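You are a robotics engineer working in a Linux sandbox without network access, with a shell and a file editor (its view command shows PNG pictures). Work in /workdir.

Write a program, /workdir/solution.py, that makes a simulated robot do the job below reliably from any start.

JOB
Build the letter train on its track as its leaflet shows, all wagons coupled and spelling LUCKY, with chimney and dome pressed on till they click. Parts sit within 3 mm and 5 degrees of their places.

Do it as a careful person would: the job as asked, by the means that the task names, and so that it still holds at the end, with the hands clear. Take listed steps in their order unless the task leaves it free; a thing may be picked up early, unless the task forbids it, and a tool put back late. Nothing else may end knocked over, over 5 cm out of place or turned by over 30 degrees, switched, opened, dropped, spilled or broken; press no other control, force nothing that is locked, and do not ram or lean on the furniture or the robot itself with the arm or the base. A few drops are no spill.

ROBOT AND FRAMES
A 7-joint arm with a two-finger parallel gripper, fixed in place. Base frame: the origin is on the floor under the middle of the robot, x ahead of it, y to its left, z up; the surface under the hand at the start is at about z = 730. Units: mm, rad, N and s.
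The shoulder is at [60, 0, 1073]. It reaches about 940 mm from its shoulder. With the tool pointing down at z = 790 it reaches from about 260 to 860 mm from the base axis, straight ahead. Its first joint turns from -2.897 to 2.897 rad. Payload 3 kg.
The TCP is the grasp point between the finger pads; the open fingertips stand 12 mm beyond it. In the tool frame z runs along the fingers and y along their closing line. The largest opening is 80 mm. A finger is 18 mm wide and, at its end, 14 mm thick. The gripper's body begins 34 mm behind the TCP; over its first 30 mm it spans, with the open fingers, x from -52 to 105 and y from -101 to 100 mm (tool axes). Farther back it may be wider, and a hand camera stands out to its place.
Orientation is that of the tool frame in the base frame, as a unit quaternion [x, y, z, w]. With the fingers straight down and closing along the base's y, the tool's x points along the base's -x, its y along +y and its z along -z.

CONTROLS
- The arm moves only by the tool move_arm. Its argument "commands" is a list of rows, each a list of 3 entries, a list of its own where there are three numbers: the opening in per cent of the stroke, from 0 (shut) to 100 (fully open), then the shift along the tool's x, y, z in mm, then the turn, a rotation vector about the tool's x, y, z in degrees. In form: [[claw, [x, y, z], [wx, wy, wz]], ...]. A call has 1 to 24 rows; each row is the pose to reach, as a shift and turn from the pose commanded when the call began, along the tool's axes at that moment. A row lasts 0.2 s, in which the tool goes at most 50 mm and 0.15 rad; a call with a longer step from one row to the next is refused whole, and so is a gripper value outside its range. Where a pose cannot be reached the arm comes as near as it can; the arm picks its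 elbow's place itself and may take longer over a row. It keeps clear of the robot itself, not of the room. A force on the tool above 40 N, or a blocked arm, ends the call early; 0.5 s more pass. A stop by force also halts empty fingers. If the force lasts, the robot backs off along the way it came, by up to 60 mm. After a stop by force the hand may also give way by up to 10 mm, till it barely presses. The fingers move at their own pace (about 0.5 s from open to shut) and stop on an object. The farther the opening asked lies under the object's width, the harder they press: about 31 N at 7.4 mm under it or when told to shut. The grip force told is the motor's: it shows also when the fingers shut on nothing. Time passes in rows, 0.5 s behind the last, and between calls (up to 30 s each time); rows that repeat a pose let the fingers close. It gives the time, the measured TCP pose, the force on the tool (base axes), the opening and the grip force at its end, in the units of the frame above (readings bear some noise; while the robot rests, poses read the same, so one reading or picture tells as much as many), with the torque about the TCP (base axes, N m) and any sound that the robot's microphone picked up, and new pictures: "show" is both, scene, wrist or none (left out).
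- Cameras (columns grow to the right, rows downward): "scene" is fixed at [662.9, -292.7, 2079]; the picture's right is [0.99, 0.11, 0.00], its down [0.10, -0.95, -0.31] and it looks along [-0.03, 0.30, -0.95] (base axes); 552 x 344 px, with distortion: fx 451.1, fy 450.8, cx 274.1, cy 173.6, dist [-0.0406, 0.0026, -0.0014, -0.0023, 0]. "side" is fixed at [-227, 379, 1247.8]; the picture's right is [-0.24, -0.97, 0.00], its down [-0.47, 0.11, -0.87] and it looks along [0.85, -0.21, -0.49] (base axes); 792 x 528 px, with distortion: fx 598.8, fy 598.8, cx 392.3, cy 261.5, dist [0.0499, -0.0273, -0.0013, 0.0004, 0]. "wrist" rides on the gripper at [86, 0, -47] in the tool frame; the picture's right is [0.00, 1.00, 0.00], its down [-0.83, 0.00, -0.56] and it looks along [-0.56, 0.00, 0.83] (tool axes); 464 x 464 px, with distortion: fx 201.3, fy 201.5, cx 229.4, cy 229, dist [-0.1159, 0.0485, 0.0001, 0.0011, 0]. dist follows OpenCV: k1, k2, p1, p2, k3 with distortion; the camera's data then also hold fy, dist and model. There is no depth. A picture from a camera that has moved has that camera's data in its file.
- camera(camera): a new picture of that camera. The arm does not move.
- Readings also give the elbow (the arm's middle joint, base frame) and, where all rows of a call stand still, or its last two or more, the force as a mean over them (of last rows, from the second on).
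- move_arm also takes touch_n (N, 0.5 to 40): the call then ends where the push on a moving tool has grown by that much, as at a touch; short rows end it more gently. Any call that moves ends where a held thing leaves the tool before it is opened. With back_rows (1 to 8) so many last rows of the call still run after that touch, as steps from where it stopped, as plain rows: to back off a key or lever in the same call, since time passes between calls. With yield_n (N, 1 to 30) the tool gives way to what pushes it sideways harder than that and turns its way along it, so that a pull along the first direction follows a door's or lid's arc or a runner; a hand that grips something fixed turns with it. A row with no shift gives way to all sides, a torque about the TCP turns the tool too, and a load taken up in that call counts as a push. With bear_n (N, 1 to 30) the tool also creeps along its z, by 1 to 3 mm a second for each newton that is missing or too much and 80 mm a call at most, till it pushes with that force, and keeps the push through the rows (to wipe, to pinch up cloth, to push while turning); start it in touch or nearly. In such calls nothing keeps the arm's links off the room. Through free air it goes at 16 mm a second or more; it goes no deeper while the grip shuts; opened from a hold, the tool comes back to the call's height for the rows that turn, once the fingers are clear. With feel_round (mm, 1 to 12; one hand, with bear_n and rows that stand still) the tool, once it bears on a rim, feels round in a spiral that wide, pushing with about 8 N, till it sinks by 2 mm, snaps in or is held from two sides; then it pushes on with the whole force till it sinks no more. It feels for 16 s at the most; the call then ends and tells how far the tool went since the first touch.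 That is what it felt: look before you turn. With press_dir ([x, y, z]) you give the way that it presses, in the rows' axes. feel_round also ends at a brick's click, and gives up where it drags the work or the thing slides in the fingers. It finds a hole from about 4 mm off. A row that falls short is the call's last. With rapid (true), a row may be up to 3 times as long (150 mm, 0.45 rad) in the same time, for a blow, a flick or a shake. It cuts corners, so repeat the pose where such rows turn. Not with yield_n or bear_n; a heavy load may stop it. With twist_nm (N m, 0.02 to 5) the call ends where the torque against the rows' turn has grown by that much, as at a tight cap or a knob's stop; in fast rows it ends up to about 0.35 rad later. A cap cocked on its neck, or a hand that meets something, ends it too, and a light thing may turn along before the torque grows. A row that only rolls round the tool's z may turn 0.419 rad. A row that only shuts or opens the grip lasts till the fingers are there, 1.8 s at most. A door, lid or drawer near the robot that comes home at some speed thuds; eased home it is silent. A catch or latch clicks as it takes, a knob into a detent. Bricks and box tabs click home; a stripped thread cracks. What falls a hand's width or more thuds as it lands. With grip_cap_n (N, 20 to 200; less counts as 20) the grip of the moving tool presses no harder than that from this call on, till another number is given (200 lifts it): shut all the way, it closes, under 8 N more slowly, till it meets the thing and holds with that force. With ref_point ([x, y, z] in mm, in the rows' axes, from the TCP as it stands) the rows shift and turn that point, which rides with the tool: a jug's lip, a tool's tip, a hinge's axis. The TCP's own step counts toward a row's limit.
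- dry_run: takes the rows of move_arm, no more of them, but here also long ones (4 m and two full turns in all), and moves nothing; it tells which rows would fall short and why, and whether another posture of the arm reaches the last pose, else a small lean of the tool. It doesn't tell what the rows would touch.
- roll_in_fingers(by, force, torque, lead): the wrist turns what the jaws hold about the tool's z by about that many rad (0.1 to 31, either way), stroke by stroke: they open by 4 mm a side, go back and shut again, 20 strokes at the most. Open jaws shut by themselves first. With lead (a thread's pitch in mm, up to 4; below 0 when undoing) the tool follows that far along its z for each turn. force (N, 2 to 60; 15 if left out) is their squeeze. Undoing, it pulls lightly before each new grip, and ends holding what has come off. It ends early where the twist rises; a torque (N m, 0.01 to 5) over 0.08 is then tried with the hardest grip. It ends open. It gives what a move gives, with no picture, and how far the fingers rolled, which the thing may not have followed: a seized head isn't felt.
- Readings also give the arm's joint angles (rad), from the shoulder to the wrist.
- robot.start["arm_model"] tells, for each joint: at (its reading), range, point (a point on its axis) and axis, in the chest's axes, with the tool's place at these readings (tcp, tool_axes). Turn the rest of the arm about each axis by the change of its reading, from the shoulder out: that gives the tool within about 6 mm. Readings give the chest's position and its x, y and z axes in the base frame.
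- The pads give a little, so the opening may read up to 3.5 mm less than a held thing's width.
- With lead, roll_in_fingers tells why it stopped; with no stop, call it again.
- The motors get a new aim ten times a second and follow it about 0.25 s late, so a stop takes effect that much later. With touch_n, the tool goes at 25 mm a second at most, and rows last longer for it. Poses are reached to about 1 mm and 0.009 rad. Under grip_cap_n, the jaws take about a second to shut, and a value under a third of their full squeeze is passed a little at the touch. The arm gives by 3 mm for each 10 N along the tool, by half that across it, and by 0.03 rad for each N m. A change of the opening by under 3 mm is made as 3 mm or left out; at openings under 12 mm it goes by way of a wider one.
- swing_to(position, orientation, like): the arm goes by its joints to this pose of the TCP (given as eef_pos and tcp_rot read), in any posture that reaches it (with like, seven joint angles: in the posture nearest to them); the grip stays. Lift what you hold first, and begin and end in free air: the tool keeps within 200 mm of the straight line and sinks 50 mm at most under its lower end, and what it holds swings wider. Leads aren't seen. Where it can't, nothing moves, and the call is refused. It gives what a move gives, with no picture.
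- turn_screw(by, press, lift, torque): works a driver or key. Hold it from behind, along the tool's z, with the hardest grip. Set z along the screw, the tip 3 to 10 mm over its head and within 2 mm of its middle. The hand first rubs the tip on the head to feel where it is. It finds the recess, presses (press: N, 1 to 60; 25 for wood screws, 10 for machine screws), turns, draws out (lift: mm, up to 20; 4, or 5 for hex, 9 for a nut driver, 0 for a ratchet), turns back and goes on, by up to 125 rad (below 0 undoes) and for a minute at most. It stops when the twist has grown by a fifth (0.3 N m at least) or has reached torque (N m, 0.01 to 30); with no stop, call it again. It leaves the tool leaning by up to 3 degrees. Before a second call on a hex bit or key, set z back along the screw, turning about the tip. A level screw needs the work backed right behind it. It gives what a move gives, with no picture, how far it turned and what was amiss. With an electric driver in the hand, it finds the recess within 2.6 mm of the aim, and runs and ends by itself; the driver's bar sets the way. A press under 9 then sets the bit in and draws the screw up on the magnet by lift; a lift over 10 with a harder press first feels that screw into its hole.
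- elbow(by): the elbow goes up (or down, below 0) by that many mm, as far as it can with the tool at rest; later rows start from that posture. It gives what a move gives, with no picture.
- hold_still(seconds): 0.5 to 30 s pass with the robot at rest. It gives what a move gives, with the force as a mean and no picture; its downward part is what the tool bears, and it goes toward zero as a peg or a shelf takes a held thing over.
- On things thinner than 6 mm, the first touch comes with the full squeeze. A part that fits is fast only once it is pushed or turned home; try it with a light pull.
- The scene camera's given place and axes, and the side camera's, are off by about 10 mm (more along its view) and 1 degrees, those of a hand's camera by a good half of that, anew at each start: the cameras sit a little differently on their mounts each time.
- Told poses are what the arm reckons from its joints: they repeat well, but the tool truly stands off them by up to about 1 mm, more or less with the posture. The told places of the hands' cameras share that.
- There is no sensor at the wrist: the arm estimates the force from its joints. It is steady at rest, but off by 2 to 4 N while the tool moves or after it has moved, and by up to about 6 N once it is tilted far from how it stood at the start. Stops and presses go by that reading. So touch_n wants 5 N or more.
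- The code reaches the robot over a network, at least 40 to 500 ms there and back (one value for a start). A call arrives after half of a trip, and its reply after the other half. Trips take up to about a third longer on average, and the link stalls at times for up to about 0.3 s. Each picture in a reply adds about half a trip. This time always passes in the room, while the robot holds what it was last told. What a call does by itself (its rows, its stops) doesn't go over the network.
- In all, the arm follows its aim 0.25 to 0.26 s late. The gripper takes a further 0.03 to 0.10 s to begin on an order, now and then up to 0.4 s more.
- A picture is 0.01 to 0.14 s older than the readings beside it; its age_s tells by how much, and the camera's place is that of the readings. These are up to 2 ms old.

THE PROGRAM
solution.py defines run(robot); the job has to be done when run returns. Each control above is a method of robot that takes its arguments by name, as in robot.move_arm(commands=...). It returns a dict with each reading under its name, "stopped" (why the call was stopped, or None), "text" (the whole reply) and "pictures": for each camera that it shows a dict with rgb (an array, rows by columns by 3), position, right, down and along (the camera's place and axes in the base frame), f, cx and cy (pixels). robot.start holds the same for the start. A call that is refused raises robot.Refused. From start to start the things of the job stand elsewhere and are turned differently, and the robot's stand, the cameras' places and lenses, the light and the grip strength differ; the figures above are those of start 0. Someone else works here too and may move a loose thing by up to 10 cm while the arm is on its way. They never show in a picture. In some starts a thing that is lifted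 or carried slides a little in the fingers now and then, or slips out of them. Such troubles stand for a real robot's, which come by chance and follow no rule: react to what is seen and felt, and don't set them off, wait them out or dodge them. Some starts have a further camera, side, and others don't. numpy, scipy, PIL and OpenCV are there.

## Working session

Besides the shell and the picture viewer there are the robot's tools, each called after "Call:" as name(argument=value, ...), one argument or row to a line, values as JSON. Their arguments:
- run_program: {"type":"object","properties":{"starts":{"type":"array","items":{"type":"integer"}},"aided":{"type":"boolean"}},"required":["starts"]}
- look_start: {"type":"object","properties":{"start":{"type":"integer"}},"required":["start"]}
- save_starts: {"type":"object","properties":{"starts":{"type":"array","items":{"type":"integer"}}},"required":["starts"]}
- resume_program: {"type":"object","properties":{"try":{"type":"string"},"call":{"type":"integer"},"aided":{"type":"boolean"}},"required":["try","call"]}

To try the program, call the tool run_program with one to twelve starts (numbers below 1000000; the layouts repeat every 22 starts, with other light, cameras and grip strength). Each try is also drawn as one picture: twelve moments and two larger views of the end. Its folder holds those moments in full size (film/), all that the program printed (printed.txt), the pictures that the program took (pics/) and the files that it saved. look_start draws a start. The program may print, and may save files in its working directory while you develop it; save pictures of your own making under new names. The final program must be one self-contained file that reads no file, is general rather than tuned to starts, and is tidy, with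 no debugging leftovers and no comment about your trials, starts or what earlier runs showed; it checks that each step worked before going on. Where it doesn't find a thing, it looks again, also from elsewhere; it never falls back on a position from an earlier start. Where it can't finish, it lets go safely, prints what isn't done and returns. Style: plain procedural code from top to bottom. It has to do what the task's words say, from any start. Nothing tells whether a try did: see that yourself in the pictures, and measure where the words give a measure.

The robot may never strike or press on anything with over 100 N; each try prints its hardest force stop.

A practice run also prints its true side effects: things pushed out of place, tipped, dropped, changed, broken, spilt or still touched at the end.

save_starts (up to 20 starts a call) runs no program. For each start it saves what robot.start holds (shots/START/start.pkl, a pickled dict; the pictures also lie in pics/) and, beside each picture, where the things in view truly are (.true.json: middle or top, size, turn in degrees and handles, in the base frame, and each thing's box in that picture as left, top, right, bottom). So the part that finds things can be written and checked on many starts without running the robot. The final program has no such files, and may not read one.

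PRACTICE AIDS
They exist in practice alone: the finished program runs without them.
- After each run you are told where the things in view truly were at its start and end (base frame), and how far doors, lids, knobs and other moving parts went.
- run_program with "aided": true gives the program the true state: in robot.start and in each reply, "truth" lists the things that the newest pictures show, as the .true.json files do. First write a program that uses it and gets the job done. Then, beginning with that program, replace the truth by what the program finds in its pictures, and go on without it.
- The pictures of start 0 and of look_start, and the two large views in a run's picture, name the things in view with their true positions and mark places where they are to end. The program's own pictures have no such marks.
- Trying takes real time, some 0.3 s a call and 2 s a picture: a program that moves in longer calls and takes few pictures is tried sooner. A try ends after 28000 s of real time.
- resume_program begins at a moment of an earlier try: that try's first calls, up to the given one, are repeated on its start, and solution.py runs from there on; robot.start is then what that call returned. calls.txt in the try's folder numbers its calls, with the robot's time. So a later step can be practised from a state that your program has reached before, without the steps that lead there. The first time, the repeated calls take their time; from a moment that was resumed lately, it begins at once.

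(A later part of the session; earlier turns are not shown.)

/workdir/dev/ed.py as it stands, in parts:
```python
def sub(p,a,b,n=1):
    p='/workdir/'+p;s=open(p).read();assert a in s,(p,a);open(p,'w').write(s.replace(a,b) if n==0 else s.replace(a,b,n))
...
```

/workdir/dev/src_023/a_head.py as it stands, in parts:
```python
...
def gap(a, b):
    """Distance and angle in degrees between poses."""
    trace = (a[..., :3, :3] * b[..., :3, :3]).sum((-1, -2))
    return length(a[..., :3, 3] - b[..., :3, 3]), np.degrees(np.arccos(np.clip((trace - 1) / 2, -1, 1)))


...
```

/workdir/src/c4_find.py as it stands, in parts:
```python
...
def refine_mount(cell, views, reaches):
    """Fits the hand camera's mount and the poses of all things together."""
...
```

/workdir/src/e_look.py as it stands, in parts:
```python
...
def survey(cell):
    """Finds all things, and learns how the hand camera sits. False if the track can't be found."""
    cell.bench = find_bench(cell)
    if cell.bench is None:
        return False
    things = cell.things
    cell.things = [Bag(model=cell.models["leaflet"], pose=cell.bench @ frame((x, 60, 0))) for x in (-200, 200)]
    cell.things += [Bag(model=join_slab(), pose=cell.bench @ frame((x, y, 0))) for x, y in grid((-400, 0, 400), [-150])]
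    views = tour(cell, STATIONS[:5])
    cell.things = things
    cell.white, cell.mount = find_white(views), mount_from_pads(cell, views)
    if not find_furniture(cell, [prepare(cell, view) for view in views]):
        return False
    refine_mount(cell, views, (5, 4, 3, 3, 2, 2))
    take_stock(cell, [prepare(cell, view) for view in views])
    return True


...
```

```bash
cd /workdir && cat src/i_job.py
```

```text
# ---------------------------------------------------------------- the job

def roll_of(vehicle):
    """How far a vehicle stands behind its place on the track."""
    return apply(inverse(home_of(vehicle)), vehicle.pose[:3, 3])[0]


def sits(part, distance, degrees):
    """Whether a part is that near its seat, and coupled. A vehicle may have rolled a little, as it is trued up later."""
    seat = part.seat
    relative = inverse(seat.base.pose @ seat.offset) @ part.pose
    if vehicle_of(part) is part:
        relative[0, 3] -= np.clip(roll_of(part), -5, 5)
    angle = gap(relative @ part.model.twins, np.eye(4))[1].min()
    if part.model.round:
        angle = np.degrees(np.arccos(min(relative[2, 2], 1))) / 3
    coupled = not seat.ahead or length(ring_miss(part.pose, seat.ahead)) < distance + 3
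    return length(relative[:3, 3]) < distance and angle < degrees and coupled


def set_upright(part):
    """A part that sits stands as upright as its base, whatever lean the pictures give it."""
    middle, swing = middle_of(part), rotation_of(np.cross(part.pose[:3, 2], part.seat.base.pose[:3, 2]))
    part.pose = frame(middle - swing @ middle, swing) @ part.pose


def take_easiest(cell, wagon):
    """The wagons are alike: lets this one stand for the loose one that is easiest to bring to its seat."""
    def cost(other):
        pick, onward = direct_costs(cell, other, wagon.seat, map_room(cell, [other]))
        return min((pick.costs + other.model.grips.costs + onward).min(), 30 - 10 * np.isfinite(pick.costs).any())

    loose = [other for other in named(cell, "wagon") if other.pose is not None and not other.seated]
    easiest = min(loose, key=cost, default=wagon)
    (wagon.pose, wagon.last_seen), (easiest.pose, easiest.last_seen) = (easiest.pose, easiest.last_seen), (wagon.pose, wagon.last_seen)


def fit_part(cell, part):
    """Brings a part to its seat and makes sure that it sits. False if the tries fail, or what it sits on has moved."""
    seat, place, presses, stuck, tries = part.seat, None, 0, 0, 0
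    cell.upset, cell.clicked = False, part.latched
    if part.name == "wagon" and (part.pose is None or not sits(part, 20, 180)):
        take_easiest(cell, part)
    for _ in range(14):
        if cell.upset or stuck == 4 or part.pose is None and not look_for(cell, part):
            break
        views = examine(cell, part, place is seat)
        if not views:
            continue
        if sits(part, 20, 180):
            follow_track(cell, views)
            if seat.base.seat:
                follow_vehicle(cell, vehicle_of(part), views)
            update(cell, seat.base, views, hold_of(seat.base))
        part.latched = part.model.round and cell.clicked and sits(part, 5.5, 180)
        part.seated = part.latched if part.model.round else sits(part, 2.2, 3.5)
        if part.seated:
            set_upright(part)
            break
        if part.model.round and sits(part, 5.5, 4) and presses < 3:
            press_home(cell, part)
            presses += 1
        elif tries == 2:
            break
        else:
            maps = map_room(cell, [part])
            plan = plan_move(cell, part, seat, maps)
            others = blockers(cell, part, plan) if plan is None or plan.cost > 22 else []
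            for other in others:
                put_aside(cell, other, middle_of(part))
            if plan and not others:
                cell.clicked, presses = False, 0
                place = move_part(cell, part, plan, maps)
                tries += place is seat
            else:
                stuck += 1
    return part.seated


def still_sits(cell, part, views):
    """Whether a seated part is still on its seat; where the views leave a doubt, close pictures decide.

    A tenon has next to no play, so a part that is seen nearly on its slot is in it.
    """
    for closer in (False, True, True):
        views = inspect(cell, middle_of(part), 105 + part.model.radius, 3) if closer else views
        if vehicle_of(part) is part:
            follow_vehicle(cell, part, views)
        fit = refit(cell, part, views)
        if is_sound(fit):
            part.pose = fit.pose
            if sits(part, 2.7, 4.5) or part.model.tenon and closer and sits(part, 4, 6):
                set_upright(part)
                return True
    return fit is None or fit.edges > .25 and not is_sound(fit) and not is_belied(fit)


def review(cell, track, steps):
    """Looks the train over. What no longer sits is marked, and what rests on it or hangs behind it is taken off.

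    What carries a part that has clicked on can't be taken apart, and is left as it is.
    """
    find_track(cell, track)
    views = [view for x in (-180, -40, 80, 190) for view in inspect(cell, apply(track.pose, (x, 0, 60)), 180, 2)]
    resting = []
    for part in steps:
        if part.seated and not all(other.seated for other in (part.seat.base, part.seat.ahead) if other and other.seat):
            part.seated = False
            resting.append(part)
        elif part.seated and not part.latched:
            part.askew = not still_sits(cell, part, views)
            part.seated = not part.askew or any(rider.latched for rider in riders_of(cell, part))
    for part in reversed(resting):
        put_aside(cell, part)


def true_up(cell, vehicles):
    """Where the train has rolled from its place, draws it back by one of its letters. False if there is no need or no way.

    The play in each coupling lets the other vehicles follow only to within 0.7 mm of their neighbours.
    """
    errors = np.abs([roll_of(vehicle) for vehicle in vehicles])
    numbers = np.arange(len(vehicles))
    left = np.minimum(errors, .5 + .7 * np.abs(numbers - numbers[:, None])).max(1)
    for number in sorted(numbers[1:], key=lambda number: (left[number], -errors[number])):
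        letter = riders_of(cell, vehicles[number])[0]
        if errors.max() > 1.6 and errors[number] > .8:
            plan = plan_move(cell, letter, letter.seat, map_room(cell, [letter]))
            if plan and not plan.pick.twists and grasp(cell, letter, plan):
                draw_up(cell)
                if cell.held:
                    let_go(cell, plan.grip.openings[0])
                return True
    return False


def complete(cell, track, steps):
    """Fits the parts that don't sit yet and looks the train over, for as long as that brings it on. True if it is whole."""
    reached = []
    while len(steps) not in reached and reached.count(max(reached, default=0)) < 4 and len(reached) < 12:
        for part in steps:
            if not part.seated and not fit_part(cell, part):
                break
        review(cell, track, steps)
        for _ in range(3):
            if not all(part.seated for part in steps) or not true_up(cell, steps[:6]):
                break
            review(cell, track, steps)
        reached.append(sum(part.seated for part in steps))
    return len(steps) in reached


def build(cell, steps):
    """Goes through the steps, with the track drawn within reach for as long as it takes."""
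    track = named(cell, "track")[0]
    home = track.pose
    move_track(cell, track, home @ frame(needed_shift(cell, track)))
    whole = complete(cell, track, steps)
    if gap(home, track.pose)[0] > 45:
        move_track(cell, track, home)
        if whole:
            complete(cell, track, steps)
    for vehicle in steps[:6]:
        vehicle.askew |= vehicle.seated and abs(roll_of(vehicle)) > 3
    if gap(home, track.pose)[0] > 49:
        print("Not done: the track is not back in its place.")


def list_steps(cell):
    """The parts in the leaflet's order. Each is given its seat: what it sits on, where, and how far it is lowered in."""
    def one(name):
        return named(cell, name)[0]

    def step(part, base, x, z, entry, ahead=None):
        part.seat = make_place(base, frame((x, 0, z)), entry, ahead, proud=3.5 * part.model.round)
        return part

    track, chassis, boiler = one("track"), one("chassis"), one("boiler")
    wagons = sorted(named(cell, "wagon"),
                    key=lambda wagon: 999 if wagon.pose is None else apply(inverse(track.pose), middle_of(wagon))[0])
    return [step(chassis, track, -180.7, 17.9, 4),
            *(step(wagon, track, -83.7 + 74 * number, 17.9, 8, ahead)
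              for number, (ahead, wagon) in enumerate(zip([chassis] + wagons, wagons))),
            step(boiler, chassis, -20, 27.7, 10), step(one("cab"), chassis, 31, 27.7, 10),
            step(one("roof"), one("cab"), 0, 51.7, 8),
            step(one("chimney"), boiler, -18.2, 37.5, 5), step(one("dome"), boiler, 10.7, 37.5, 5),
            *(step(one(name), wagon, 0, 27.7, 10) for name, wagon in zip("LUCKY", wagons))]


def set_up(robot):
    models = make_models()
    names = ["track", "engine board", "letter board", "leaflet", "chassis", "cab", "L", "boiler", "K",
             *["wagon"] * 5, "Y", "C", "dome", "U", "roof", "chimney"]
    things = [Bag(name=name, model=models[name], pose=None, last_seen=None, doubtful=False,
                  seat=None, seated=False, latched=False, askew=False) for name in names]
    cell = Bag(robot=robot, arm=make_arm(robot.start), hand=make_hand(), models=models, things=things, table=TABLE,
               held=None, in_hand=None, gripped=None, opening=80, shunned=[], upset=False, clicked=False,
               mount=np.eye(4), white=np.zeros(2))
    note(cell, robot.start)
    cell.lens = inverse(cell.tool) @ make_view(robot.start["pictures"]["wrist"]).told
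    return cell


def run(robot):
    cell = set_up(robot)
    try:
        if survey(cell):
            build(cell, list_steps(cell))
        else:
            print("The track, the boards or the leaflet could not be found.")
    except robot.Refused as refusal:
        print("The robot refused a move:", refusal)
        if cell.held:
            set_down_anywhere(cell)
    glide(cell, shifted(cell.tool, Z * max(TABLE + 230 - cell.tool[2, 3], 1)))
    undone = [part.name for part in parts_of(cell) if part.askew or not part.seated]
    print("Not done: " + ", ".join(undone) if undone else "The train is built.")
```

```bash
cd /workdir && cat src/f_plan.py
```

```text
# ---------------------------------------------------------------- grips and plans

BLIND = 60


def sample_grips(model):
    """Tool poses on a part at which both pads hold it, with the width held, the opening needed and a cost."""
    centre = model.middle * Z
    reach = 6 * int(length(model.corners - centre).max() / 6 + 3)
    span = np.arange(-reach, reach + 1)
    cells, pad = grid(span, span), grid(np.arange(-8, 9), np.arange(-8, 9))
    off_grooves = (np.abs(pad) > 2).all(1)
    x, z = grid(span[12:-12:1 if model.round else 2], span[12:-12:1 if model.round else 2]).T.astype(int) + reach
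    ceiling = np.interp(span - span[x, None], (-21, -20, 23, 24, 64, 65), (-40, -34, -34, -60, -60, -34))
    found = []
    for closing in (Y, Z, -Z) if model.round else (Y, -Y, X, -X, Z, -Z):
        along = Y if closing[2] else -Z
        down = np.c_[np.cross(closing, along), closing, along]
        origins = centre + cells @ down[:, ::2].T
        faces = np.array([100 - cast(model, origins + 100 * way, -way)[0].clip(0, 200) for way in (closing, -closing)])
        for pitch in turn(Y, np.arange(0, 1 if model.round and closing[2] else 360, 15)):
            source = np.clip(np.round(cells @ pitch[::2, ::2].T) + reach, 0, 2 * reach).astype(int)
            relief = faces[:, source @ (len(span), 1)].reshape(2, len(span), -1)
            inner, outer, shank, channel = (ndimage.maximum_filter(relief, (1, *size))
                                            for size in ((13, 13), (21, 21), (25, 29), (25, 1)))
            top, nearest = inner[:, x, z], np.where(relief[0] > -99, span, 999).min(1)
            channel = np.maximum.accumulate(channel, 2)[:, x, z + 11]
            opening = top.sum(0) + 2 * (channel - top).max(0) + 9
            fits = ((outer[:, x, z] - top < .9) & (shank[:, x, np.maximum(z - 23, 0)] - top < 3.5)).all(0)
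            fits &= (top.sum(0) > 8) & (opening < 79) & (nearest - span[z, None] > ceiling).all(1)
            under = relief[:, x[fits, None] + pad[:, 0].astype(int), z[fits, None] + pad[:, 1].astype(int)]
            touch = (under > top[:, fits, None] - .4).all(0)
            share = touch / np.maximum(touch.sum(1, keepdims=True), 1)
            middle = share @ pad
            spread = np.einsum("nk,ki,kj->nij", share, pad, pad) - middle[:, :, None] * middle[:, None]
            narrow, wide = np.sqrt(np.abs(np.linalg.eigvalsh(spread)) + 1e-6).T
            local = np.c_[span[x], (top[0] - top[1]) / 2, span[z]][fits]
            contact = centre + (local + np.insert(middle, 1, 0, 1)) @ (down @ pitch).T
            cost = 4 / wide + 2 / (narrow + 1) + length(middle) / 5 + length(contact[:, :2]) / 12 + contact[:, 2] / 60
            cost += 3 * (wide < 2.2) + np.where((touch & off_grooves).sum(1) > 2, 0, np.inf)
            cost += 10 * (cost > 10)
            poses = frame(centre + (local - 3 * Z) @ (down @ pitch).T, down @ pitch)
            good = choice_of_grips(model, poses, opening[fits], cost)
            found.append((poses[good], top.sum(0)[fits][good], opening[fits][good], cost[good], 0 * good + len(found)))
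    return Bag(**dict(zip(("poses", "widths", "openings", "costs", "kinds"), map(np.concatenate, zip(*found)))))


def floor_room(model, poses, openings):
    """For each way in which a part can lie or stand: how far the fingertips of each grip stay above the floor."""
    floors = np.vstack([model.rests, model.tilts, [np.eye(4)]]) @ model.twins[::12 if model.round else 1, None]
    tools = floors.reshape(-1, 1, 4, 4) @ poses
    return tools[..., 2, 3] + 12 * tools[..., 2, 2] - 9 * np.abs(tools[..., 2, 0]) - (openings / 2 + 14) * np.abs(tools[..., 2, 1])


def choice_of_grips(model, poses, openings, costs):
    """Of grips from one direction: a spread of the firm ones and of the slim ones, and the firmest for each two rests."""
    order = np.argsort(costs)[:(costs < 10).sum()]
    firm = order[costs[order] < min(costs.min(initial=9) + 2, 6.5)]
    slim = np.flatnonzero((openings < 20) & (costs < 22))
    chosen = [firm[::1 + len(firm) // 50], order[::1 + len(order) // 15], slim[::1 + len(slim) // 20]]
    rooms = floor_room(model, poses[order], openings[order])
    for one, other in combinations([*(rooms > 2.2), *(rooms > 4)], 2):
        chosen.append(order[one & other][:1])
    return np.unique(np.concatenate(chosen))


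def some(grips, index):
    return Bag(**{key: values[index] for key, values in vars(grips).items()})


def sample_rests(model):
    """The ways in which a part lies still, as poses on the plane z = 0."""
    centre = np.average(model.skin.points, 0, model.skin.areas)
    tipped = turn(Z, np.arange(0, 360, 30)) @ turn(X, 14) @ -Z
    rests = np.zeros((0, 4, 4))
    faces = ConvexHull(model.corners - centre).equations
    for down in faces[np.argsort(-faces[:, 3]), :3]:
        rotation = Rotation.align_vectors(-Z, down)[0].as_matrix()
        points = (model.corners - centre) @ rotation.T
        height = -points[:, 2].min()
        known = (rests[:, 2, :3] @ model.twins[:, :3, :3] @ -down > .95).any()
        square = np.abs(down).max() > .9 and down[2] < .5
        if square and not known and ((points @ tipped.T).max(0) > height - .05).all():
            rests = np.concatenate([rests, frame(Z * height - rotation @ centre, rotation)[None]])
    return steadied(model, rests)


def sample_tilts(model):
    """Slanted poses from which a round part falls into one of its rests, and the number of that rest."""
    centre = np.average(model.skin.points, 0, model.skin.areas)
    tilts, rests = np.zeros((0, 4, 4)), []
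    for number, rest in enumerate(model.rests if model.round else ()):
        for way in (Y,) if rest[2, 2] > .9 else (Y, -Y):
            rotations = turn(way, np.arange(0, 56)) @ rest[:3, :3]
            heights = -(rotations @ (model.corners - centre).T)[:, 2].min(1)
            safe = int(.55 * heights.argmax())
            if safe > 10:
                tilts = np.vstack([tilts, [frame(Z * heights[safe] - rotations[safe] @ centre, rotations[safe])]])
                rests.append(number)
    return tilts, rests


def steadied(model, poses):
    """Spins a round part about its axis, so that its y is level."""
    spin = np.degrees(np.arctan2(poses[..., 2, 1], poses[..., 2, 0]))
    return poses @ frame(rotation=turn(Z, spin)) if model.round else poses


def finger_room(cell, heights, tools, openings, step):
    fingers = [tools @ frame(side * Y * openings[:, None] / 2, turn(Z, 90 - 90 * side)) for side in (1, -1)]
    return np.minimum(*(headroom(heights, finger, cell.hand.finger[::step]) for finger in fingers))


def hand_room(cell, heights, tools, openings, step=1):
    """How far the hand stays above the map in each pose; step thins out the points tested."""
    return np.minimum(finger_room(cell, heights, tools, openings, step), headroom(heights, tools, cell.hand.body[::step]))


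def failures_near(cell, tools):
    """For each tool pose: how often one much like it has failed."""
    distances, angles = gap(tools, np.reshape(cell.shunned, (-1, 1, 4, 4)))
    return ((distances < 25) & (angles < 22)).sum(0)


def rate_grips(cell, model, poses, grips, maps, rough=False, askew=0):
    """For each pose of a part and each grip: the best way for the arm to be there, and its cost (inf if none)."""
    twins = model.twins[::6 if rough and model.round else 1]
    tools = (steadied(model, poses)[:, None] @ twins)[:, None] @ grips.poses[:, None]
    tools[..., :3, :3] = turn(Z, askew) @ tools[..., :3, :3]
    shape, tools = tools.shape[:3], tools.reshape(-1, 4, 4)
    widths, openings = (np.broadcast_to(values[:, None], shape).ravel() for values in (grips.widths, grips.openings))
    lean = np.degrees(np.arccos(np.clip(-tools[:, 2, 2], -1, 1)))
    index = np.flatnonzero((lean < 77) & (np.abs(tools[:, 2, 1]) < .75))
    for back, spread, step in ((0, openings, 23), (0, widths, 1), (0, openings, 1), (15, openings, 3),
                               (35, openings, 3), (55, openings, 3)):
        index = index[hand_room(cell, maps.tight, tools[index] @ frame(-back * Z), spread[index], step) > 1.2]
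    costs, joints = np.full(len(tools), np.inf), np.zeros((len(tools), 7))
    joints[index], strain = solve_joints(cell.arm, tools[index])
    index, strain = index[np.isfinite(strain)], strain[np.isfinite(strain)]
    room = hand_room(cell, maps.wide, tools[index], openings[index], 2)
    costs[index] = strain + (lean[index] / 40) ** 2 + np.clip(4 - room, 0, 6) / 4
    wrists = forward(cell.arm, joints[index])[2]
    costs[index[wrists[:, 2] < maps.coarse[map_cells(wrists)] + 70]] = np.inf
    costs[index] += 4 * failures_near(cell, tools[index])
    best = costs.reshape(shape).argmin(2) + np.arange(shape[0] * shape[1]).reshape(shape[:2]) * shape[2]
    return Bag(costs=costs[best], tools=tools[best], joints=joints[best])


def map_room(cell, without):
    tight, wide = map_heights(cell, 2, without), map_heights(cell, 6, without)
    return Bag(tight=tight, wide=wide, coarse=cv2.dilate(wide, np.ones((101, 101))))


def make_place(base, offset, entry=0, ahead=None, proud=0, settles=None):
    """A pose on a base. A part is lowered in by entry, may couple to the one ahead, and is let go proud of the pose."""
    return Bag(base=base, offset=offset, entry=entry, ahead=ahead, proud=proud, settles=settles)


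def parking_places(cell, part):
    """Places at which a part could be put down for a while: the boards' free slots, and their near edges.

    At an edge the hand can lean low, because it hangs out over the table. Each place names the one it settles in.
    """
    model, places = part.model, []
    tight, wide = map_heights(cell, 8, [part]), map_heights(cell, 26, [part])
    for board in (thing for thing in placed(cell) if thing.model.paint == BOARD):
        top, half = board.pose[2, 3] + BOARD_TOP, board.model.high[0] - model.radius - 8
        for (number, rest), heading in product(enumerate(model.rests), frame(rotation=turn(Z, np.arange(0, 360, 30)))):
            poses = heading @ np.vstack([[rest], model.tilts[np.equal(model.tilted, number)]])
            corners = apply(poses[0], model.corners)
            y = board.model.low[1] + 7 + 5 * model.round - corners[corners[:, 2] < 1, 1].min()
            spots = frame(grid(np.linspace(-half, half, 9), [y], [BOARD_TOP]))
            spots = spots[tight[map_cells(apply(board.pose @ spots @ poses[0], model.probes.points))].max(1) < top + 3]
            for spot in spots[np.unique(np.linspace(0, len(spots) - 1, min(len(spots), 3 - model.round)).astype(int))]:
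                places += [make_place(board, offset, settles=len(places)) for offset in spot @ poses]
        for (x, size), heading in product(board.model.slots, (0, 180)):
            if size == model.tenon and wide[map_cells(apply(board.pose, (x, 51, 0)))] < top + 3:
                places.append(make_place(board, frame((x, 51, BOARD_TOP), turn(Z, heading)), 10, settles=len(places)))
    return places


def poses_of(places):
    return np.array([shifted(place.base.pose @ place.offset, Z * place.proud) for place in places])


def rate_picks(cell, part, grips, maps, twists):
    """Like rate_grips for a part as it lies, but also for grips that turn it a little as the fingers close."""
    ways = []
    for degrees in twists:
        wider = some(grips, slice(None))
        wider.openings = np.minimum(grips.openings + abs(degrees) * .8, 80)
        way = some(rate_grips(cell, part.model, part.pose[None], wider, maps, askew=degrees), 0)
        way.openings, way.twists = wider.openings, degrees + 0 * wider.openings
        if degrees:
            index = np.flatnonzero(np.isfinite(way.costs))
            x, y, z = np.moveaxis(apply(inverse(way.tools[index]) @ part.pose, part.model.skin.points), -1, 0)
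            free = np.minimum(grips.widths[index, None] + 1 + abs(degrees) * .8, 72) / 2 + 3 * (z < -10)
            struck = ((np.abs(x) < 12) & (z < 13.3) & (np.abs(y) > free)) | (z < -31)
            way.costs[index] += np.where(struck.any(1), np.inf, 4 + (degrees / 8) ** 2)
        ways.append(way)
    best = np.argmin([way.costs for way in ways], 0), np.arange(len(grips.costs))
    return Bag(**{key: np.array([vars(way)[key] for way in ways])[best] for key in vars(ways[0])})


def shortlist(model, usable):
    """For each direction of the hand and each two situations, the best grip that would do in both."""
    grips = model.grips
    order, chosen = np.argsort(grips.costs), []
    for first, second in combinations([*usable, *(floor_room(model, grips.poses, grips.openings) > 2.2)], 2):
        both = order[(first & second)[order]]
        chosen.append(both[np.unique(grips.kinds[both], return_index=True)[1]])
    return np.unique(np.concatenate(chosen))


def direct_costs(cell, part, seat, maps):
    """For each grip: how the part would be picked, and the cost of taking it on to its seat."""
    grips = grips_of(part.model)
    onward = rate_grips(cell, part.model, poses_of([seat]), grips, maps).costs[0] if seat else grips.costs + np.inf
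    return rate_picks(cell, part, grips, maps, (0,)), onward


def plan_move(cell, part, seat, maps, keep_off=None):
    """The first grip on a part's way to its seat, and the places at which it may be set down.

    Where one grip can't take it there, the way leads over the boards, where the part is gripped anew.
    If there is no such way either, the plan is a blind one: to take the part into the open, however it then lies.
    Without a seat, the part is just put out of the way, far from the point keep_off.
    """
    model, places = part.model, [seat] if seat else []
    pick, onward = direct_costs(cell, part, seat, maps)
    grips, remaining = model.grips, np.zeros(len(places))
    if (pick.costs + grips.costs + onward).min() > 9:
        if not model.round and pick.costs.min() > 6:
            pick = rate_picks(cell, part, grips, maps, (0, -8, 8, -16, 16, -24, 24))
        parkings = parking_places(cell, part)
        if parkings and np.isfinite(pick.costs).any():
            index = shortlist(model, [np.isfinite(pick.costs), np.isfinite(onward)])
            there = rate_grips(cell, model, poses_of(parkings), some(grips, index), maps, rough=True).costs
            ahead = np.array([np.inf if seat else 3 - place.entry / 4 for place in parkings])
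            if keep_off is not None:
                ahead[length(poses_of(parkings)[:, :3, 3] - keep_off) < 220] = np.inf
            for _ in range(4):
                if seat:
                    leaving = 3 + (there + (grips.costs + onward)[index]).min(1, initial=np.inf)
                    ahead = np.minimum(ahead, leaving[[place.settles for place in parkings]])
                onward[index] = np.minimum(onward[index], (there + ahead[:, None]).min(0))
            places, remaining = places + parkings, np.r_[remaining, ahead]
    total = pick.costs + grips.costs + np.minimum(onward, BLIND)
    best = total.argmin()
    if np.isfinite(total[best]):
        return Bag(grip=some(grips, [best]), pick=some(pick, best), cost=total[best], places=places, remaining=remaining)


def blockers(cell, part, plan):
    """The loose parts that are in the hand's way, if a much better plan than this one could be made without them."""
    loose = [other for other in parts_of(cell) if other.pose is not None and not other.seated and other is not part]
    maps, limit = map_room(cell, [part] + loose), plan.cost - 10 if plan else np.inf
    plan = plan_move(cell, part, part.seat, maps)
    if plan is None or plan.cost > limit:
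        return []
    place, ends = choose_place(cell, part, plan, plan.grip, maps), [plan.pick.tools]
    if place and place.asked is part.seat:
        ends.append(place.base.pose @ place.offset @ plan.grip.poses[0])
    tools = np.vstack([np.array(ends) @ frame(-back * Z) for back in (0, 25, 55)])
    points = np.vstack([hand_points(cell, plan.pick.openings), apply(inverse(plan.grip.poses[0]), part.model.probes.points)])
    hand = apply(tools, points).reshape(-1, 3)

    def touched(other):
        outline = apply(other.pose, other.model.probes.points)
        return (outline[:, 2] + 3 > np.array([hand[near, 2].min(initial=np.inf) for near in
                                              KDTree(hand[:, :2]).query_ball_point(outline[:, :2], 7)])).any()
    return list(filter(touched, loose))


def choose_place(cell, part, plan, grip, maps):
    """The best of a plan's places for a part held in this grip, with the tool's pose and the joints for it."""
    if not plan.places:
        return None
    ways = rate_grips(cell, part.model, poses_of(plan.places), grip, maps)
    best = (ways.costs[:, 0] + np.minimum(plan.remaining, BLIND)).argmin()
    if np.isfinite(ways.costs[best, 0]):
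        place, way = plan.places[best], some(ways, (best, 0))
        offset = inverse(place.base.pose) @ way.tools @ inverse(grip.poses[0])
        return Bag(base=place.base, offset=offset, entry=place.entry, joints=way.joints, asked=place)


def grips_of(model):
    if model.grips is None:
        model.rests = sample_rests(model)
        model.tilts, model.tilted = sample_tilts(model)
        model.grips = sample_grips(model)
    return model.grips
```

```bash
cd /workdir && cat src/g_work.py
```

```text
# ---------------------------------------------------------------- picking and placing

def standoff(model, grip):
    """How far the tool must draw back from a grip till the fingertips are clear of the part."""
    return 24 - apply(inverse(grip), model.corners)[:, 2].min()


def held_merit(fit):
    """How well a fit explains a close picture, in which gloss makes the paint a poor guide."""
    return fit.gain + 15 * max(fit.paint, 0)


def slid_fit(cell, view, firm):
    """The best fit of the held part among the ways in which it can have slid and swung between the pads."""
    part, model, others = cell.held, cell.held.model, placed(cell, cell.held)
    evidence = gather_evidence([view], model, others, middle_of(part))

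    def slid(pose, steps):
        x, z, pitch = steps.T
        return cell.tool @ frame(np.c_[x, 0 * x, z], turn(Y, pitch)) @ inverse(cell.tool) @ pose

    def best(poses):
        return max((best_fit(model, [pose], [view], others, evidence, firm=firm) for pose in poses), key=held_merit)

    fallen = slid(part.pose, np.arange(2, 31, 2)[:, None] * (-cell.tool[2, 0], -cell.tool[2, 2], 0))
    swung = slid(part.pose, grid([0], [0], np.arange(-26, 27, 4)))
    poses = slid(part.pose, grid(np.arange(-18, 19, 3), np.arange(-6, 28, 3), np.arange(-60, 61, 10)))
    fit = best([cell.tool @ cell.in_hand, *fallen, *swung,
                *distinct(model, poses[np.argsort(-rate(model, poses, evidence))[:200]], 10)])
    random = np.random.default_rng(0)
    for _ in range(3):
        if fit.edges < .65:
            fit = best([fit.pose, *slid(fit.pose, random.normal(size=(10, 3)) * (4, 4, 8))])
    return fit


def see_in_hand(cell, view):
    """Finds how the held part sits between the fingers; False if the picture doesn't show it there.

    One picture tells little along its line of sight, so the part is taken to be as gripped unless it has clearly slid.
    """
    part, lever = cell.held, adjoint(cell.gripped)
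    firm, loose = (lever.T @ stiffness(*errors) @ lever for errors in (((.8, .8, .8), (1, 1.5, 1)), ((4, .8, 4), (3, 12, 3))))
    sight = unit(part.model.middle - apply(inverse(cell.gripped) @ cell.lens, np.zeros(3)))
    depth = np.r_[sight, np.cross(part.model.middle, sight)] / .08
    part.pose = cell.tool @ cell.gripped
    kept, slid = refit(cell, part, [view], firm + np.outer(depth, depth)), slid_fit(cell, view, loose)
    change = apply(inverse(part.pose) @ slid.pose, part.model.middle) - part.model.middle
    just_deeper = length(np.cross(change, sight)) < 1.2 and length(change) < 5 and gap(part.pose, slid.pose)[1] < 4
    fit = kept if kept and (just_deeper or held_merit(slid) < held_merit(kept) + 40 + max(kept.gain, 0) / 4) else slid
    seen = is_sound(slid) or is_sound(fit) or fit is kept and fit.edges > .42
    if seen:
        cell.in_hand = inverse(cell.tool) @ fit.pose
        cell.gripped = cell.gripped if fit is kept else cell.in_hand
    part.pose = cell.tool @ cell.in_hand
    return seen


def grasp(cell, part, plan):
    """Grips a part as planned. False if that didn't work."""
    grip, tool = plan.grip.poses[0], plan.pick.tools
    back = frame(-Z * standoff(part.model, grip))
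    set_opening(cell, float(plan.pick.openings))
    if not travel(cell, tool @ back, plan.pick.joints):
        cell.shunned.append(tool)
        return False
    before = part.pose
    if not update(cell, part, [take_view(cell)], stiffness(1, 1)) or gap(before, part.pose)[0] > 5:
        return False
    tool = part.pose @ inverse(before) @ tool
    settle(cell, tool @ back, -back[:3, 3], .5, -tool[:3, 2])
    arrived = glide(cell, tool, 4, touch_n=8)
    if arrived:
        for opening in np.arange(cell.opening, max(plan.grip.widths[0], 12), -4) if plan.pick.twists else ():
            set_opening(cell, float(opening))
        set_opening(cell, 0)
    if not arrived or abs(cell.width - plan.grip.widths[0]) > (2.5 if plan.pick.twists else 5):
        cell.shunned.append(tool)
        set_opening(cell, float(plan.pick.openings))
        glide(cell, tool @ back, 10)
        return False
    cell.in_hand = inverse(cell.tool) @ tool @ inverse(grip)
    cell.in_hand[1, 3] = inverse(grip)[1, 3]
    cell.held, cell.gripped = part, cell.in_hand
    return True


def let_go(cell, opening):
    """Opens the fingers and draws them back from the part."""
    back = standoff(cell.held.model, inverse(cell.in_hand))
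    cell.held = None
    set_opening(cell, float(opening))
    glide(cell, cell.tool @ frame(-Z * back), 8)


def ring_miss(pose, ahead):
    """The way from the ring of a wagon in that pose to the pin of the vehicle ahead, in the wagon's frame."""
    return (apply(inverse(pose) @ ahead.pose, (ahead.model.high[0] - 4.8, 0, 0)) + 37 * X) * (1, 1, 0)


def aim_at(place):
    """The pose that a part is to take; a wagon's ring has to meet the pin of the vehicle ahead."""
    pose, ahead = place.base.pose @ place.offset, place.asked.ahead
    miss = ring_miss(pose, ahead) if ahead else np.zeros(3)
    return pose @ frame(miss - np.clip(miss, (-.5, -.2, 0), (.5, .2, 0)))


def holds_fast(cell, view):
    """Whether the held part shows in the picture much as it did before."""
    before = cell.in_hand
    return see_in_hand(cell, view) and gap(before, cell.in_hand)[0] < 4 and gap(before, cell.in_hand)[1] < 8


def see_place(cell, place, view):
    """Corrects the poses of what a part is to sit on and couple to. False if one of them isn't there."""
    if place.base.model.paint != BOARD:
        follow_track(cell, [view])
    for guide in filter(None, (place.base, place.asked.ahead)):
        fit = refit(cell, guide, [view], hold_of(guide))
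        if guide.seat and fit and fit.shown > .3 and not is_sound(fit):
            follow_vehicle(cell, vehicle_of(guide), [view])
            fit = refit(cell, guide, [view], hold_of(guide))
        if not is_sound(fit):
            if is_belied(fit) and guide.model.paint != BOARD:
                return False
        elif fit.shown > .15 or guide is not place.base or not guide.seat:
            guide.pose = fit.pose
    return True


def lower_onto(cell, place):
    """Carries the held part over its place, lines it up by sight and lowers it. True once it is down.

    Where it lands on a rim, it is raised and tried a little to one side.
    """
    part = cell.held
    hover = shifted(aim_at(place) @ inverse(cell.in_hand), Z * (place.entry + 14))
    if not travel(cell, shifted(hover, Z * 14), place.joints) or not holds_fast(cell, take_view(cell)):
        return False
    glide(cell, hover, 7)
    across = unit(cell.tool[:3, 1] * (1, 1, 0))
    for along, aside in ((0, 0), (0, 0), (1.4, 0), (-1.4, 0), (0, 1.2), (0, -1.2), (2.8, 0), (-2.8, 0)):
        view = take_view(cell)
        if cell.held is not part or not holds_fast(cell, view):
            return False
        if not see_place(cell, place, view):
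            break
        goal = aim_at(place)
        tool = shifted(goal, along * np.cross(Z, across) + aside * across) @ inverse(cell.in_hand)
        settle(cell, shifted(tool, Z * (place.entry + 3)), cell.in_hand[:3, 3], .3)
        glide(cell, shifted(tool, Z * -.6), 1.5, touch_n=7)
        if cell.held is not part:
            return False
        if part.pose[2, 3] - goal[2, 3] < (2 if place.entry else 4):
            return True
        glide(cell, shifted(tool, Z * (place.entry + 10)), 5)
    cell.upset |= place.asked is part.seat
    return False


def draw_up(cell):
    """Rolls the vehicle that the held part is, or is plugged into, to its own place along the track."""
    part, start, home = cell.held, cell.held.pose, home_of(cell.held)
    along, vehicle = home[:3, 0], vehicle_of(part)
    for _ in range(5):
        miss = (home - part.pose)[:3, 3] @ along
        if abs(miss) > .7:
            glide(cell, shifted(cell.tool, np.clip(miss, -1.5, 1.5) * along + .2 * Z), 1, touch_n=7)
        if cell.held is None:
            return
    for other in [vehicle] + riders_of(cell, vehicle):
        if other is not part:
            other.pose = shifted(other.pose, along * ((part.pose - start)[:3, 3] @ along))


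def set_down_anywhere(cell):
    """Lowers the held part onto the nearest roomy spot of a board, just as it is held, and lets go."""
    part = cell.held
    spots = np.vstack([apply(board.pose, grid(np.arange(-110, 111, 20), (-45, -15, 15), [BOARD_TOP]))
                       for board in placed(cell) if board.model.paint == BOARD])
    crowding = sum(map_heights(cell, part.model.radius + margin)[map_cells(spots)] - spots[:, 2] for margin in (6, 16, 30))
    tools = shifted(cell.tool, spots - middle_of(part))
    tools[:, 2, 3] += 20 - headroom(map_heights(cell, 5), tools, carried_points(cell))
    joints, strain = solve_joints(cell.arm, tools)
    costs = strain + crowding / 5 + length(spots - middle_of(part)) / 200
    if np.isfinite(costs.min()):
        travel(cell, tools[costs.argmin()], joints[costs.argmin()])
    if cell.held:
        room = headroom(map_heights(cell, 2), cell.tool[None], carried_points(cell))[0]
        glide(cell, shifted(cell.tool, -Z * max(room + 1, 0)), 2, touch_n=6)
    if cell.held:
        let_go(cell, min(cell.width + 14, 80))


def move_part(cell, part, plan, maps):
    """Carries out a plan's first move. Gives the place at which the part was set down, or None."""
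    if not grasp(cell, part, plan):
        return None
    glide(cell, shifted(cell.tool, Z * 25), 5)
    grip = plan.grip
    for _ in range(3):
        if cell.held is None or not see_in_hand(cell, take_view(cell)):
            break
        distance, angle = gap(inverse(cell.in_hand), grip.poses[0])
        if distance > 2 or angle > 5:
            grip = some(grip, [0])
            grip.poses, grip.widths = inverse(cell.in_hand)[None], np.array([cell.width])
            grip.openings = np.minimum(grip.openings + max(cell.width - plan.grip.widths[0], 0), 80)
        place = None if cell.upset else choose_place(cell, part, plan, grip, maps)
        if place is None:
            parkings = parking_places(cell, part)
            place = choose_place(cell, part, Bag(places=parkings, remaining=[-p.entry / 4 for p in parkings]), grip, maps)
        if place is None:
            break
        if lower_onto(cell, place):
            if place.asked is part.seat and not part.model.round:
                draw_up(cell)
            if cell.held:
                let_go(cell, grip.openings[0])
            return place.asked
    if cell.held:
        set_down_anywhere(cell)


def put_aside(cell, part, keep_off=None):
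    """Puts a part out of the way, on one of the boards."""
    for _ in range(3):
        if (part.pose is not None or look_for(cell, part)) and examine(cell, part):
            maps = map_room(cell, [part])
            plan = plan_move(cell, part, None, maps, keep_off)
            if plan and move_part(cell, part, plan, maps):
                examine(cell, part, True)
                return


def plan_press(cell, part):
    """How the fingertips are set on a part to press it down its peg, or None.

    Where the hand has to lean, the tips' low edge goes over the peg: a push on the rim would jam the part.
    The chimney stands ahead of the wheels, so its click can toss the engine's rear. It is therefore pressed
    with one finger, while the other hovers just over the roof.
    """
    bearing, lean, spin = grid(np.arange(0, 360, 15), (0, 8, 16, 24, 36), (0, 180)).T
    rotations, guards = turn(Z, bearing) @ turn(Y, 180 - lean) @ turn(Z, spin), 0 * lean
    if part.name == "chimney":
        aside, side = grid(np.arange(-36, 37, 4), (1, -1)).T
        guarding = home_of(part)[:3, :3] @ turn(Y, -1.5) @ turn(X, aside) @ turn(Y, 180) @ turn(Z, 90 * side)
        rotations, guards, lean = np.vstack([rotations, guarding]), np.r_[guards, side], np.r_[lean, np.abs(aside)]
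    openings = 50 * np.abs(guards)
    tips = 12 * Z - 6.5 * np.sign(rotations[:, 2, :1].round(2)) * X - 33 * guards[:, None] * Y
    tools = frame(apply(part.pose, part.model.high * Z), rotations) @ frame(-tips)
    joints, strain = solve_joints(cell.arm, tools)
    costs = strain + lean / 6 + .1 * length(joints - cell.joints) + 2 * failures_near(cell, tools) - 5 * np.abs(guards)
    costs[hand_room(cell, map_heights(cell, 4, [part]), tools, openings) < 4 - 3 * np.abs(guards)] = np.inf
    if np.isfinite(costs.min()):
        return some(Bag(tool=tools, tip=tips, opening=openings, joints=joints), costs.argmin())


def press_home(cell, part):
    """Presses a part down its peg, till it clicks or the push is as hard as it may be."""
    press = plan_press(cell, part)
    if press is None:
        return
    tool = press.tool
    set_opening(cell, float(press.opening))
    if not travel(cell, shifted(tool, Z * 25), press.joints):
        return
    settle(cell, shifted(tool, Z * 7), press.tip, .5)
    idle = np.array(cell.reply["contact_force"])
    glide(cell, shifted(tool, Z * -7), 2, touch_n=5)
    for _ in range(20):
        push = cell.reply["contact_force"] - idle
        if cell.clicked or cell.reply["stopped"] and push[2] > 20 or push[2] > 34 or cell.tool[2, 3] < tool[2, 3] - 8:
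            break
        glide(cell, shifted(cell.tool, push * (.25, .25, 0) - 2.5 * Z), 4)
    if not cell.clicked:
        cell.shunned.append(tool)
    for _ in range(2):
        glide(cell, shifted(tool, Z * 25), 8)
```

```bash
cd /workdir && cat dev/ed.py && python - <<'E'
import sys; sys.path.insert(0,'dev')
from ed import *
sub('src/e_look.py','''    refine_mount(cell, views, (5, 4, 3, 3, 2, 2))
    take_stock''','''    refine_mount(cell, views, (10, 8, 6, 5, 4, 3))
    for _ in range(6):
        before = cell.mount
        refine_mount(cell, views, (4, 3, 2, 2))
        if gap(before, cell.mount)[0] < .1:
            break
    take_stock''')
E
grep -n "refine_mount" src/*.py; cat src/d_arm.py
```

```text
def sub(p,a,b,n=1):
    p='/workdir/'+p;s=open(p).read();assert a in s,(p,a);open(p,'w').write(s.replace(a,b) if n==0 else s.replace(a,b,n))
def cut(p,a,b,new):
    p='/workdir/'+p;s=open(p).read();i=s.index(a);j=s.index(b,i) if b else len(s);open(p,'w').write(s[:i]+new+s[j:])
src/c4_find.py:53:def refine_mount(cell, views, reaches):
src/e_look.py:220:    refine_mount(cell, views, (10, 8, 6, 5, 4, 3))
src/e_look.py:223:        refine_mount(cell, views, (4, 3, 2, 2))
# ---------------------------------------------------------------- the arm and the room it has

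MAP_CORNER, MAP_CELL, MAP_SIZE = np.array([-1000., -1200.]), 1.25, 1920


def make_arm(start):
    model = start["arm_model"]
    chest = frame(start["chest position"], np.array(start["chest axes"]).T)
    points = apply(chest, model["point"])
    tool = chest @ frame(model["tcp"], Rotation.from_matrix(np.array(model["tool_axes"]).T).as_matrix())
    return Bag(at=np.array(model["at"]), limits=np.array(model["range"]).T, points=points, tool=tool,
               axes=unit(np.array(model["axis"]) @ chest[:3, :3].T), shoulder=points[0])


def forward(arm, joints):
    """For rows of joint angles: the tool's poses, how each joint would move it, and the wrist's centre."""
    link, points, axes = frame(np.zeros((len(joints), 3))), [], []
    for point, axis, change in zip(arm.points, arm.axes, (joints - arm.at).T):
        points.append(apply(link, point))
        axes.append(link[:, :3, :3] @ axis)
        swing = rotation_of(change[:, None] * axis)
        link = link @ frame(point - swing @ point, swing)
    tools, points, axes = link @ arm.tool, np.stack(points, 1), np.stack(axes, 1)
    return tools, np.concatenate([np.cross(axes, tools[:, None, :3, 3] - points) / 300, axes], 2), points[:, 5]


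def converge(arm, goals, joints):
    """Joint angles for a stack of tool poses, found from a guess; and a strain that is inf where there are none."""
    low, high = arm.limits
    damping = np.diag([1e-4, 1e-4, .1, 1e-4, .005, 1e-4, 1e-4])
    for _ in range(20):
        tools, rates, _ = forward(arm, joints)
        miss = np.c_[(goals[:, :3, 3] - tools[:, :3, 3]) / 300,
                     vector_of(goals[:, :3, :3] @ np.swapaxes(tools[:, :3, :3], 1, 2))]
        step = np.linalg.solve(rates @ np.swapaxes(rates, 1, 2) + damping, rates @ miss[..., None])[..., 0]
        joints = joints + step / np.maximum(np.abs(step).max(1, keepdims=True) / .5, 1)
        joints[:, 3] = np.maximum(joints[:, 3], .62)
    joints[:, 6] = (joints[:, 6] - low[6]) % (2 * np.pi) + low[6]
    spare = np.minimum(joints - low, high - joints).min(1)
    strain = (4 * np.maximum(1 - joints[:, 3], 0) + 4 * np.maximum(.4 - spare, 0) + 1.5 * np.abs(joints[:, 2])
              + np.interp(np.abs(joints[:, 4]), (0, 2, 2.9), (0, .6, 5)) + 2 * np.maximum(.3 - np.abs(joints[:, 5]), 0))
    return joints, np.where((length(miss) < .003) & (spare > .1), strain, np.inf)


def solve_joints(arm, goals):
    """Elbow-up joint angles for a stack of tool poses, and their strain."""
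    wrists = goals[:, :3, 3] - 207 * goals[:, :3, 2] - arm.shoulder
    bearing = np.arctan2(wrists[:, 1], wrists[:, 0])
    local = rotation_of(-bearing[:, None] * Z) @ goals[:, :3, :3]
    spin = np.arctan2(local[:, 1, 0] + local[:, 0, 1], local[:, 1, 1] - local[:, 0, 0])
    roll = np.arctan2(local[:, 1, 2], -local[:, :, 2] @ unit((1, 0, .55)))
    guess = np.tile([0, .4, 0, 1.7, 0, 1.04, 0], (len(goals), 1))
    guess[:, 0], guess[:, 6] = bearing, spin
    joints, strain = converge(arm, goals, guess)
    again = np.flatnonzero((strain > 1) & (goals[:, 2, 2] > -.94))
    guess[:, 4], guess[:, 5], guess[:, 6] = roll, .6, spin - .8 * roll
    other, other_strain = converge(arm, goals[again], guess[again])
    better = other_strain < strain[again]
    joints[again[better]], strain[again[better]] = other[better], other_strain[better]
    return joints, strain


def hand_solids(opening, margin=0.0):
    """Both fingers and the gripper's body in the tool frame."""
    solids = []
    for side in (-1, 1):
        def section(inner, outer, half, z):
            return rect(-half - margin, half + margin, side * (opening / 2 + inner - margin),
                        side * (opening / 2 + outer + margin), z)
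        solids += [loft([section(0, 14, 9, 12), section(0, 14, 9, -6)]),
                   loft([section(5, 15, 9, -6), section(12, 27, 10.5, -24)]),
                   loft([section(5, 27, 10.5, -24), section(5, 27, 10.5, -34)])]
    return solids + [box(-19 - margin, 19 + margin, -103 - margin, 103 + margin, -130, -34 + margin)]


def make_hand():
    """Points on one finger, and on all that rides above the fingers."""
    z, across, deep = grid((12, 9, 5, 1, -3, -6, -10, -15, -20, -24, -34), np.linspace(-1, 1, 5), np.linspace(0, 1, 4)).T
    half, inner, outer = (np.interp(z, (-24, -7, -6), sizes) for sizes in ((10.5, 9, 9), (12, 5, 0), (27, 15, 14)))
    finger = np.c_[across * half, inner + deep * (outer - inner), z]
    body = join("pale", hand_solids(0, 3)[6:] + [
        box(-56, -20, -20, 20, -88, -40), box(20, 70, -12, 12, -105, -60), box(68, 110, -22, 22, -90, -34),
        lathe((0, 0, 0), Z, [(-290, 55), (-100, 50)])])
    near, far = sample_skin(body, 7).points, sample_skin(body, 18).points
    return Bag(finger=finger, body=np.vstack([near[near[:, 2] > -62], far[far[:, 2] <= -62]]))


def hand_points(cell, opening):
    finger = cell.hand.finger + Y * opening / 2
    return np.vstack([finger, finger * (1, -1, 1), cell.hand.body])


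def map_cells(points):
    cells = np.clip(((points[..., :2] - MAP_CORNER) / MAP_CELL).astype(int), 0, MAP_SIZE - 1)
    return cells[..., 0], cells[..., 1]


def map_heights(cell, margin, without=()):
    """The height of whatever stands within margin of each place."""
    heights = np.full((MAP_SIZE, MAP_SIZE), cell.table, np.float32)
    for thing in cell.things:
        if thing.pose is not None and thing is not cell.held and not any(thing is other for other in without):
            points = apply(thing.pose, thing.model.skin.points)
            np.maximum.at(heights, map_cells(points), points[:, 2].astype(np.float32))
    cv2.circle(heights, [int(index) for index in map_cells(cell.arm.shoulder)[::-1]], int(150 / MAP_CELL), 1300, -1)
    size = 2 * round(margin / MAP_CELL) + 1
    return cv2.dilate(heights, cv2.getStructuringElement(cv2.MORPH_ELLIPSE, (size, size)))


def headroom(heights, poses, points):
    """How far the lowest of the points stays above the map, for each of a stack of poses."""
    rooms = [np.zeros(0)]
    for first in range(0, len(poses), 200):
        moved = apply(poses[first:first + 200], points)
        rooms.append((moved[..., 2] - heights[map_cells(moved)]).min(1))
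    return np.concatenate(rooms)


def lose(thing):
    thing.last_seen, thing.pose, thing.seated = apply(thing.pose, thing.model.middle), None, False


def note(cell, reply):
    cell.reply, cell.joints, cell.width = reply, np.array(reply["joint angles"]), reply["width"]
    cell.tool = frame(reply["eef_pos"], Rotation.from_quat(reply["tcp_rot"]).as_matrix())
    cell.clicked |= any(sound in reply["text"] for sound in ("snap", "click"))
    if cell.held and cell.width < 4:
        lose(cell.held)
        cell.held = None
    if cell.held:
        cell.held.pose = cell.tool @ cell.in_hand


def follow(cell, poses, **options):
    """Moves the tool through the poses, one to a row. False if the move was cut short."""
    origin, held = cell.tool, cell.held
    for first in range(0, len(poses), 24):
        stretch = np.array(poses[first:first + 24])
        rows = [[cell.opening * 1.25, step[:3].tolist(), np.degrees(step[3:]).tolist()]
                for step in untwist(inverse(origin) @ stretch)]
        note(cell, cell.robot.move_arm(commands=rows, **options))
        origin = stretch[-1]
        if cell.reply["stopped"] or cell.held is not held or gap(origin, cell.tool)[0] > 12:
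            return False
    return True


def line(start, end, stride):
    """Poses at even steps on the straight way from start to end."""
    distance, angle = gap(start, end)
    count = int(max(distance / stride, angle / min(stride, 7))) + 1
    shares = np.arange(1, count + 1)[:, None] / count
    swing = vector_of(start[:3, :3].T @ end[:3, :3])
    return frame(start[:3, 3] + shares * (end[:3, 3] - start[:3, 3]), start[:3, :3] @ rotation_of(shares * swing))


def glide(cell, goal, stride=20, **options):
    return follow(cell, line(cell.tool, goal, stride), **options)


def set_opening(cell, opening):
    if opening != cell.opening:
        cell.opening = opening
        follow(cell, [cell.tool])


def open_wide(cell):
    """Opens the fingers fully, after rising clear of all that they would sweep."""
    if cell.opening != 80:
        swept = np.vstack([hand_points(cell, opening) for opening in np.linspace(cell.width, 80, 4)])
        lack = 6 - headroom(map_heights(cell, 6), cell.tool[None], swept)[0]
        if lack > 0:
            glide(cell, shifted(cell.tool, Z * lack), 10)
        set_opening(cell, 80)


def thin_out(poses, stride):
    """As few of the closely spaced poses as rows of that length allow."""
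    kept = [poses[0]]
    for pose, following in zip(poses[1:], poses[2:]):
        distance, angle = gap(kept[-1], following)
        if distance > stride or angle > stride / 5.6:
            kept.append(pose)
    return kept[1:] + [poses[-1]]


def carried_points(cell):
    """Points on the hand and on what it holds, in the tool frame."""
    load = [apply(cell.in_hand, cell.held.model.probes.points)] if cell.held else []
    return np.vstack([hand_points(cell, cell.width)] + load)


def route(cell, goal, joints):
    """Poses from here to goal: straight up, across as low as there is room, and straight down.

    A load is carried more slowly, with room to slide, well within reach and well in from the table's near edge.
    """
    heights, points = map_heights(cell, 9), carried_points(cell)
    stride, room = (30, 20) if cell.held else (42, 9)
    shares = np.linspace(0, 1, 16 + int(np.abs(joints - cell.joints) @ (70, 70, 70, 55, 35, 35, 30)))[:, None]
    way = forward(cell.arm, cell.joints + shares * (joints - cell.joints))[0]
    misses = untwist(inverse(way[[0, -1]]) @ (cell.tool, goal))
    way = way @ twist(misses[0] + shares * (misses[1] - misses[0]))
    inward = (cell.arm.shoulder - way[:, :3, 3]) * (1, 1, 0)
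    ways = [shifted(way, bow * unit(inward) * np.sin(np.pi * shares)) for bow in (0, 50, 110)]
    for way in ways if cell.held else ():
        ramp = np.minimum(shares, 1 - shares) * (gap(cell.tool, goal)[0] + 4 * gap(cell.tool, goal)[1]) * 1.5
        spare = 770 - length((way[:, :3, 3] - cell.arm.shoulder)[:, :2])[:, None]
        exposed = -180 - apply(inverse(cell.bench), way[:, :3, 3])[:, 1:2]
        way[:, :3, 3] += np.clip(-spare, 0, ramp) * unit(inward)
        way[:, :3, 3] += np.clip(np.minimum(exposed, spare), 0, ramp) * cell.bench[:3, 1]
    needs = [way[:, 2, 3] + room - headroom(heights, way, points) for way in ways]
    best = np.argmin([need.max() + 20 * bow for bow, need in enumerate(needs)])
    across, short = ways[best], needs[best] > way[:, 2, 3]
    if not short.any():
        return thin_out(across, stride) + [goal]
    across[:, 2, 3] = np.maximum(across[:, 2, 3], needs[best][short].max())
    return [*line(cell.tool, across[0], 30), across[0], *thin_out(across, stride), across[-1], *line(across[-1], goal, 30), goal]


def turn_joints(cell, joints):
    """Takes the arm to these joint angles, in short swings. False if the robot finds no way."""
    for way in np.linspace(cell.joints, joints, 2 + int(np.abs(joints - cell.joints)[:4].max() / .8))[1:]:
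        pose = forward(cell.arm, way[None])[0][0]
        try:
            note(cell, cell.robot.swing_to(position=pose[:3, 3].tolist(), like=way.tolist(),
                                           orientation=Rotation.from_matrix(pose[:3, :3]).as_quat().tolist()))
        except cell.robot.Refused:
            return False
    return True


def swing(cell, goal, joints):
    """Goes high up, and by the joints to above goal, so that the arm takes about that posture.

    If the forearm is caught behind the post on the robot's stand, it is raised and brought round on the inside.
    """
    glide(cell, shifted(cell.tool, Z * max(TABLE + 260 - cell.tool[2, 3], 1)))
    above = shifted(goal, Z * max(TABLE + 260 - goal[2, 3], 1))
    (end,), (strain,) = converge(cell.arm, above[None], joints[None])
    if np.isfinite(strain) and not turn_joints(cell, end) and cell.joints[1] < -.3 and not cell.held:
        pivot = frame(cell.arm.shoulder)
        follow(cell, pivot @ frame(rotation=turn(Z, np.arange(3, 22, 3))) @ inverse(pivot) @ cell.tool)
        raised = np.r_[cell.joints[:3], 1.1, cell.joints[4:]]
        for way in (raised, np.r_[.6, -.6, 0, 1.3, 0, end[5:]], np.r_[.6, end[1:]], end):
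            turn_joints(cell, way)


def travel(cell, goal, joints):
    """Takes the tool to goal, by way of a swing where the arm's posture is in the way. True if it gets there."""
    held = cell.held
    for attempt in range(2):
        if attempt or cell.joints[1] < 0:
            swing(cell, goal, joints)
        follow(cell, route(cell, goal, joints))
        if cell.held is not held or length(cell.reply["contact_force"]) > 20:
            return False
        if gap(cell.tool, goal)[0] < 5 and gap(cell.tool, goal)[1] < 2:
            return True
    return False


def settle(cell, goal, point, within, away=Z):
    """Brings a point that rides with the tool to within that distance of where goal puts it.

    The joints stick a little, so each correction comes in by the same small loop.
    """
    aside = unit(np.cross(Z, goal[:3, 3] - cell.arm.shoulder))
    loop = [shifted(goal, by * away + out * aside) for by, out in ((9, 2), (9, 2), (7, 0), (3.5, 0), (0, 0))]
    for _ in range(5):
        follow(cell, loop)
        if length(np.cross(apply(cell.tool, point) - apply(goal, point), away)) < within and gap(cell.tool, goal)[1] < .8:
            break
```

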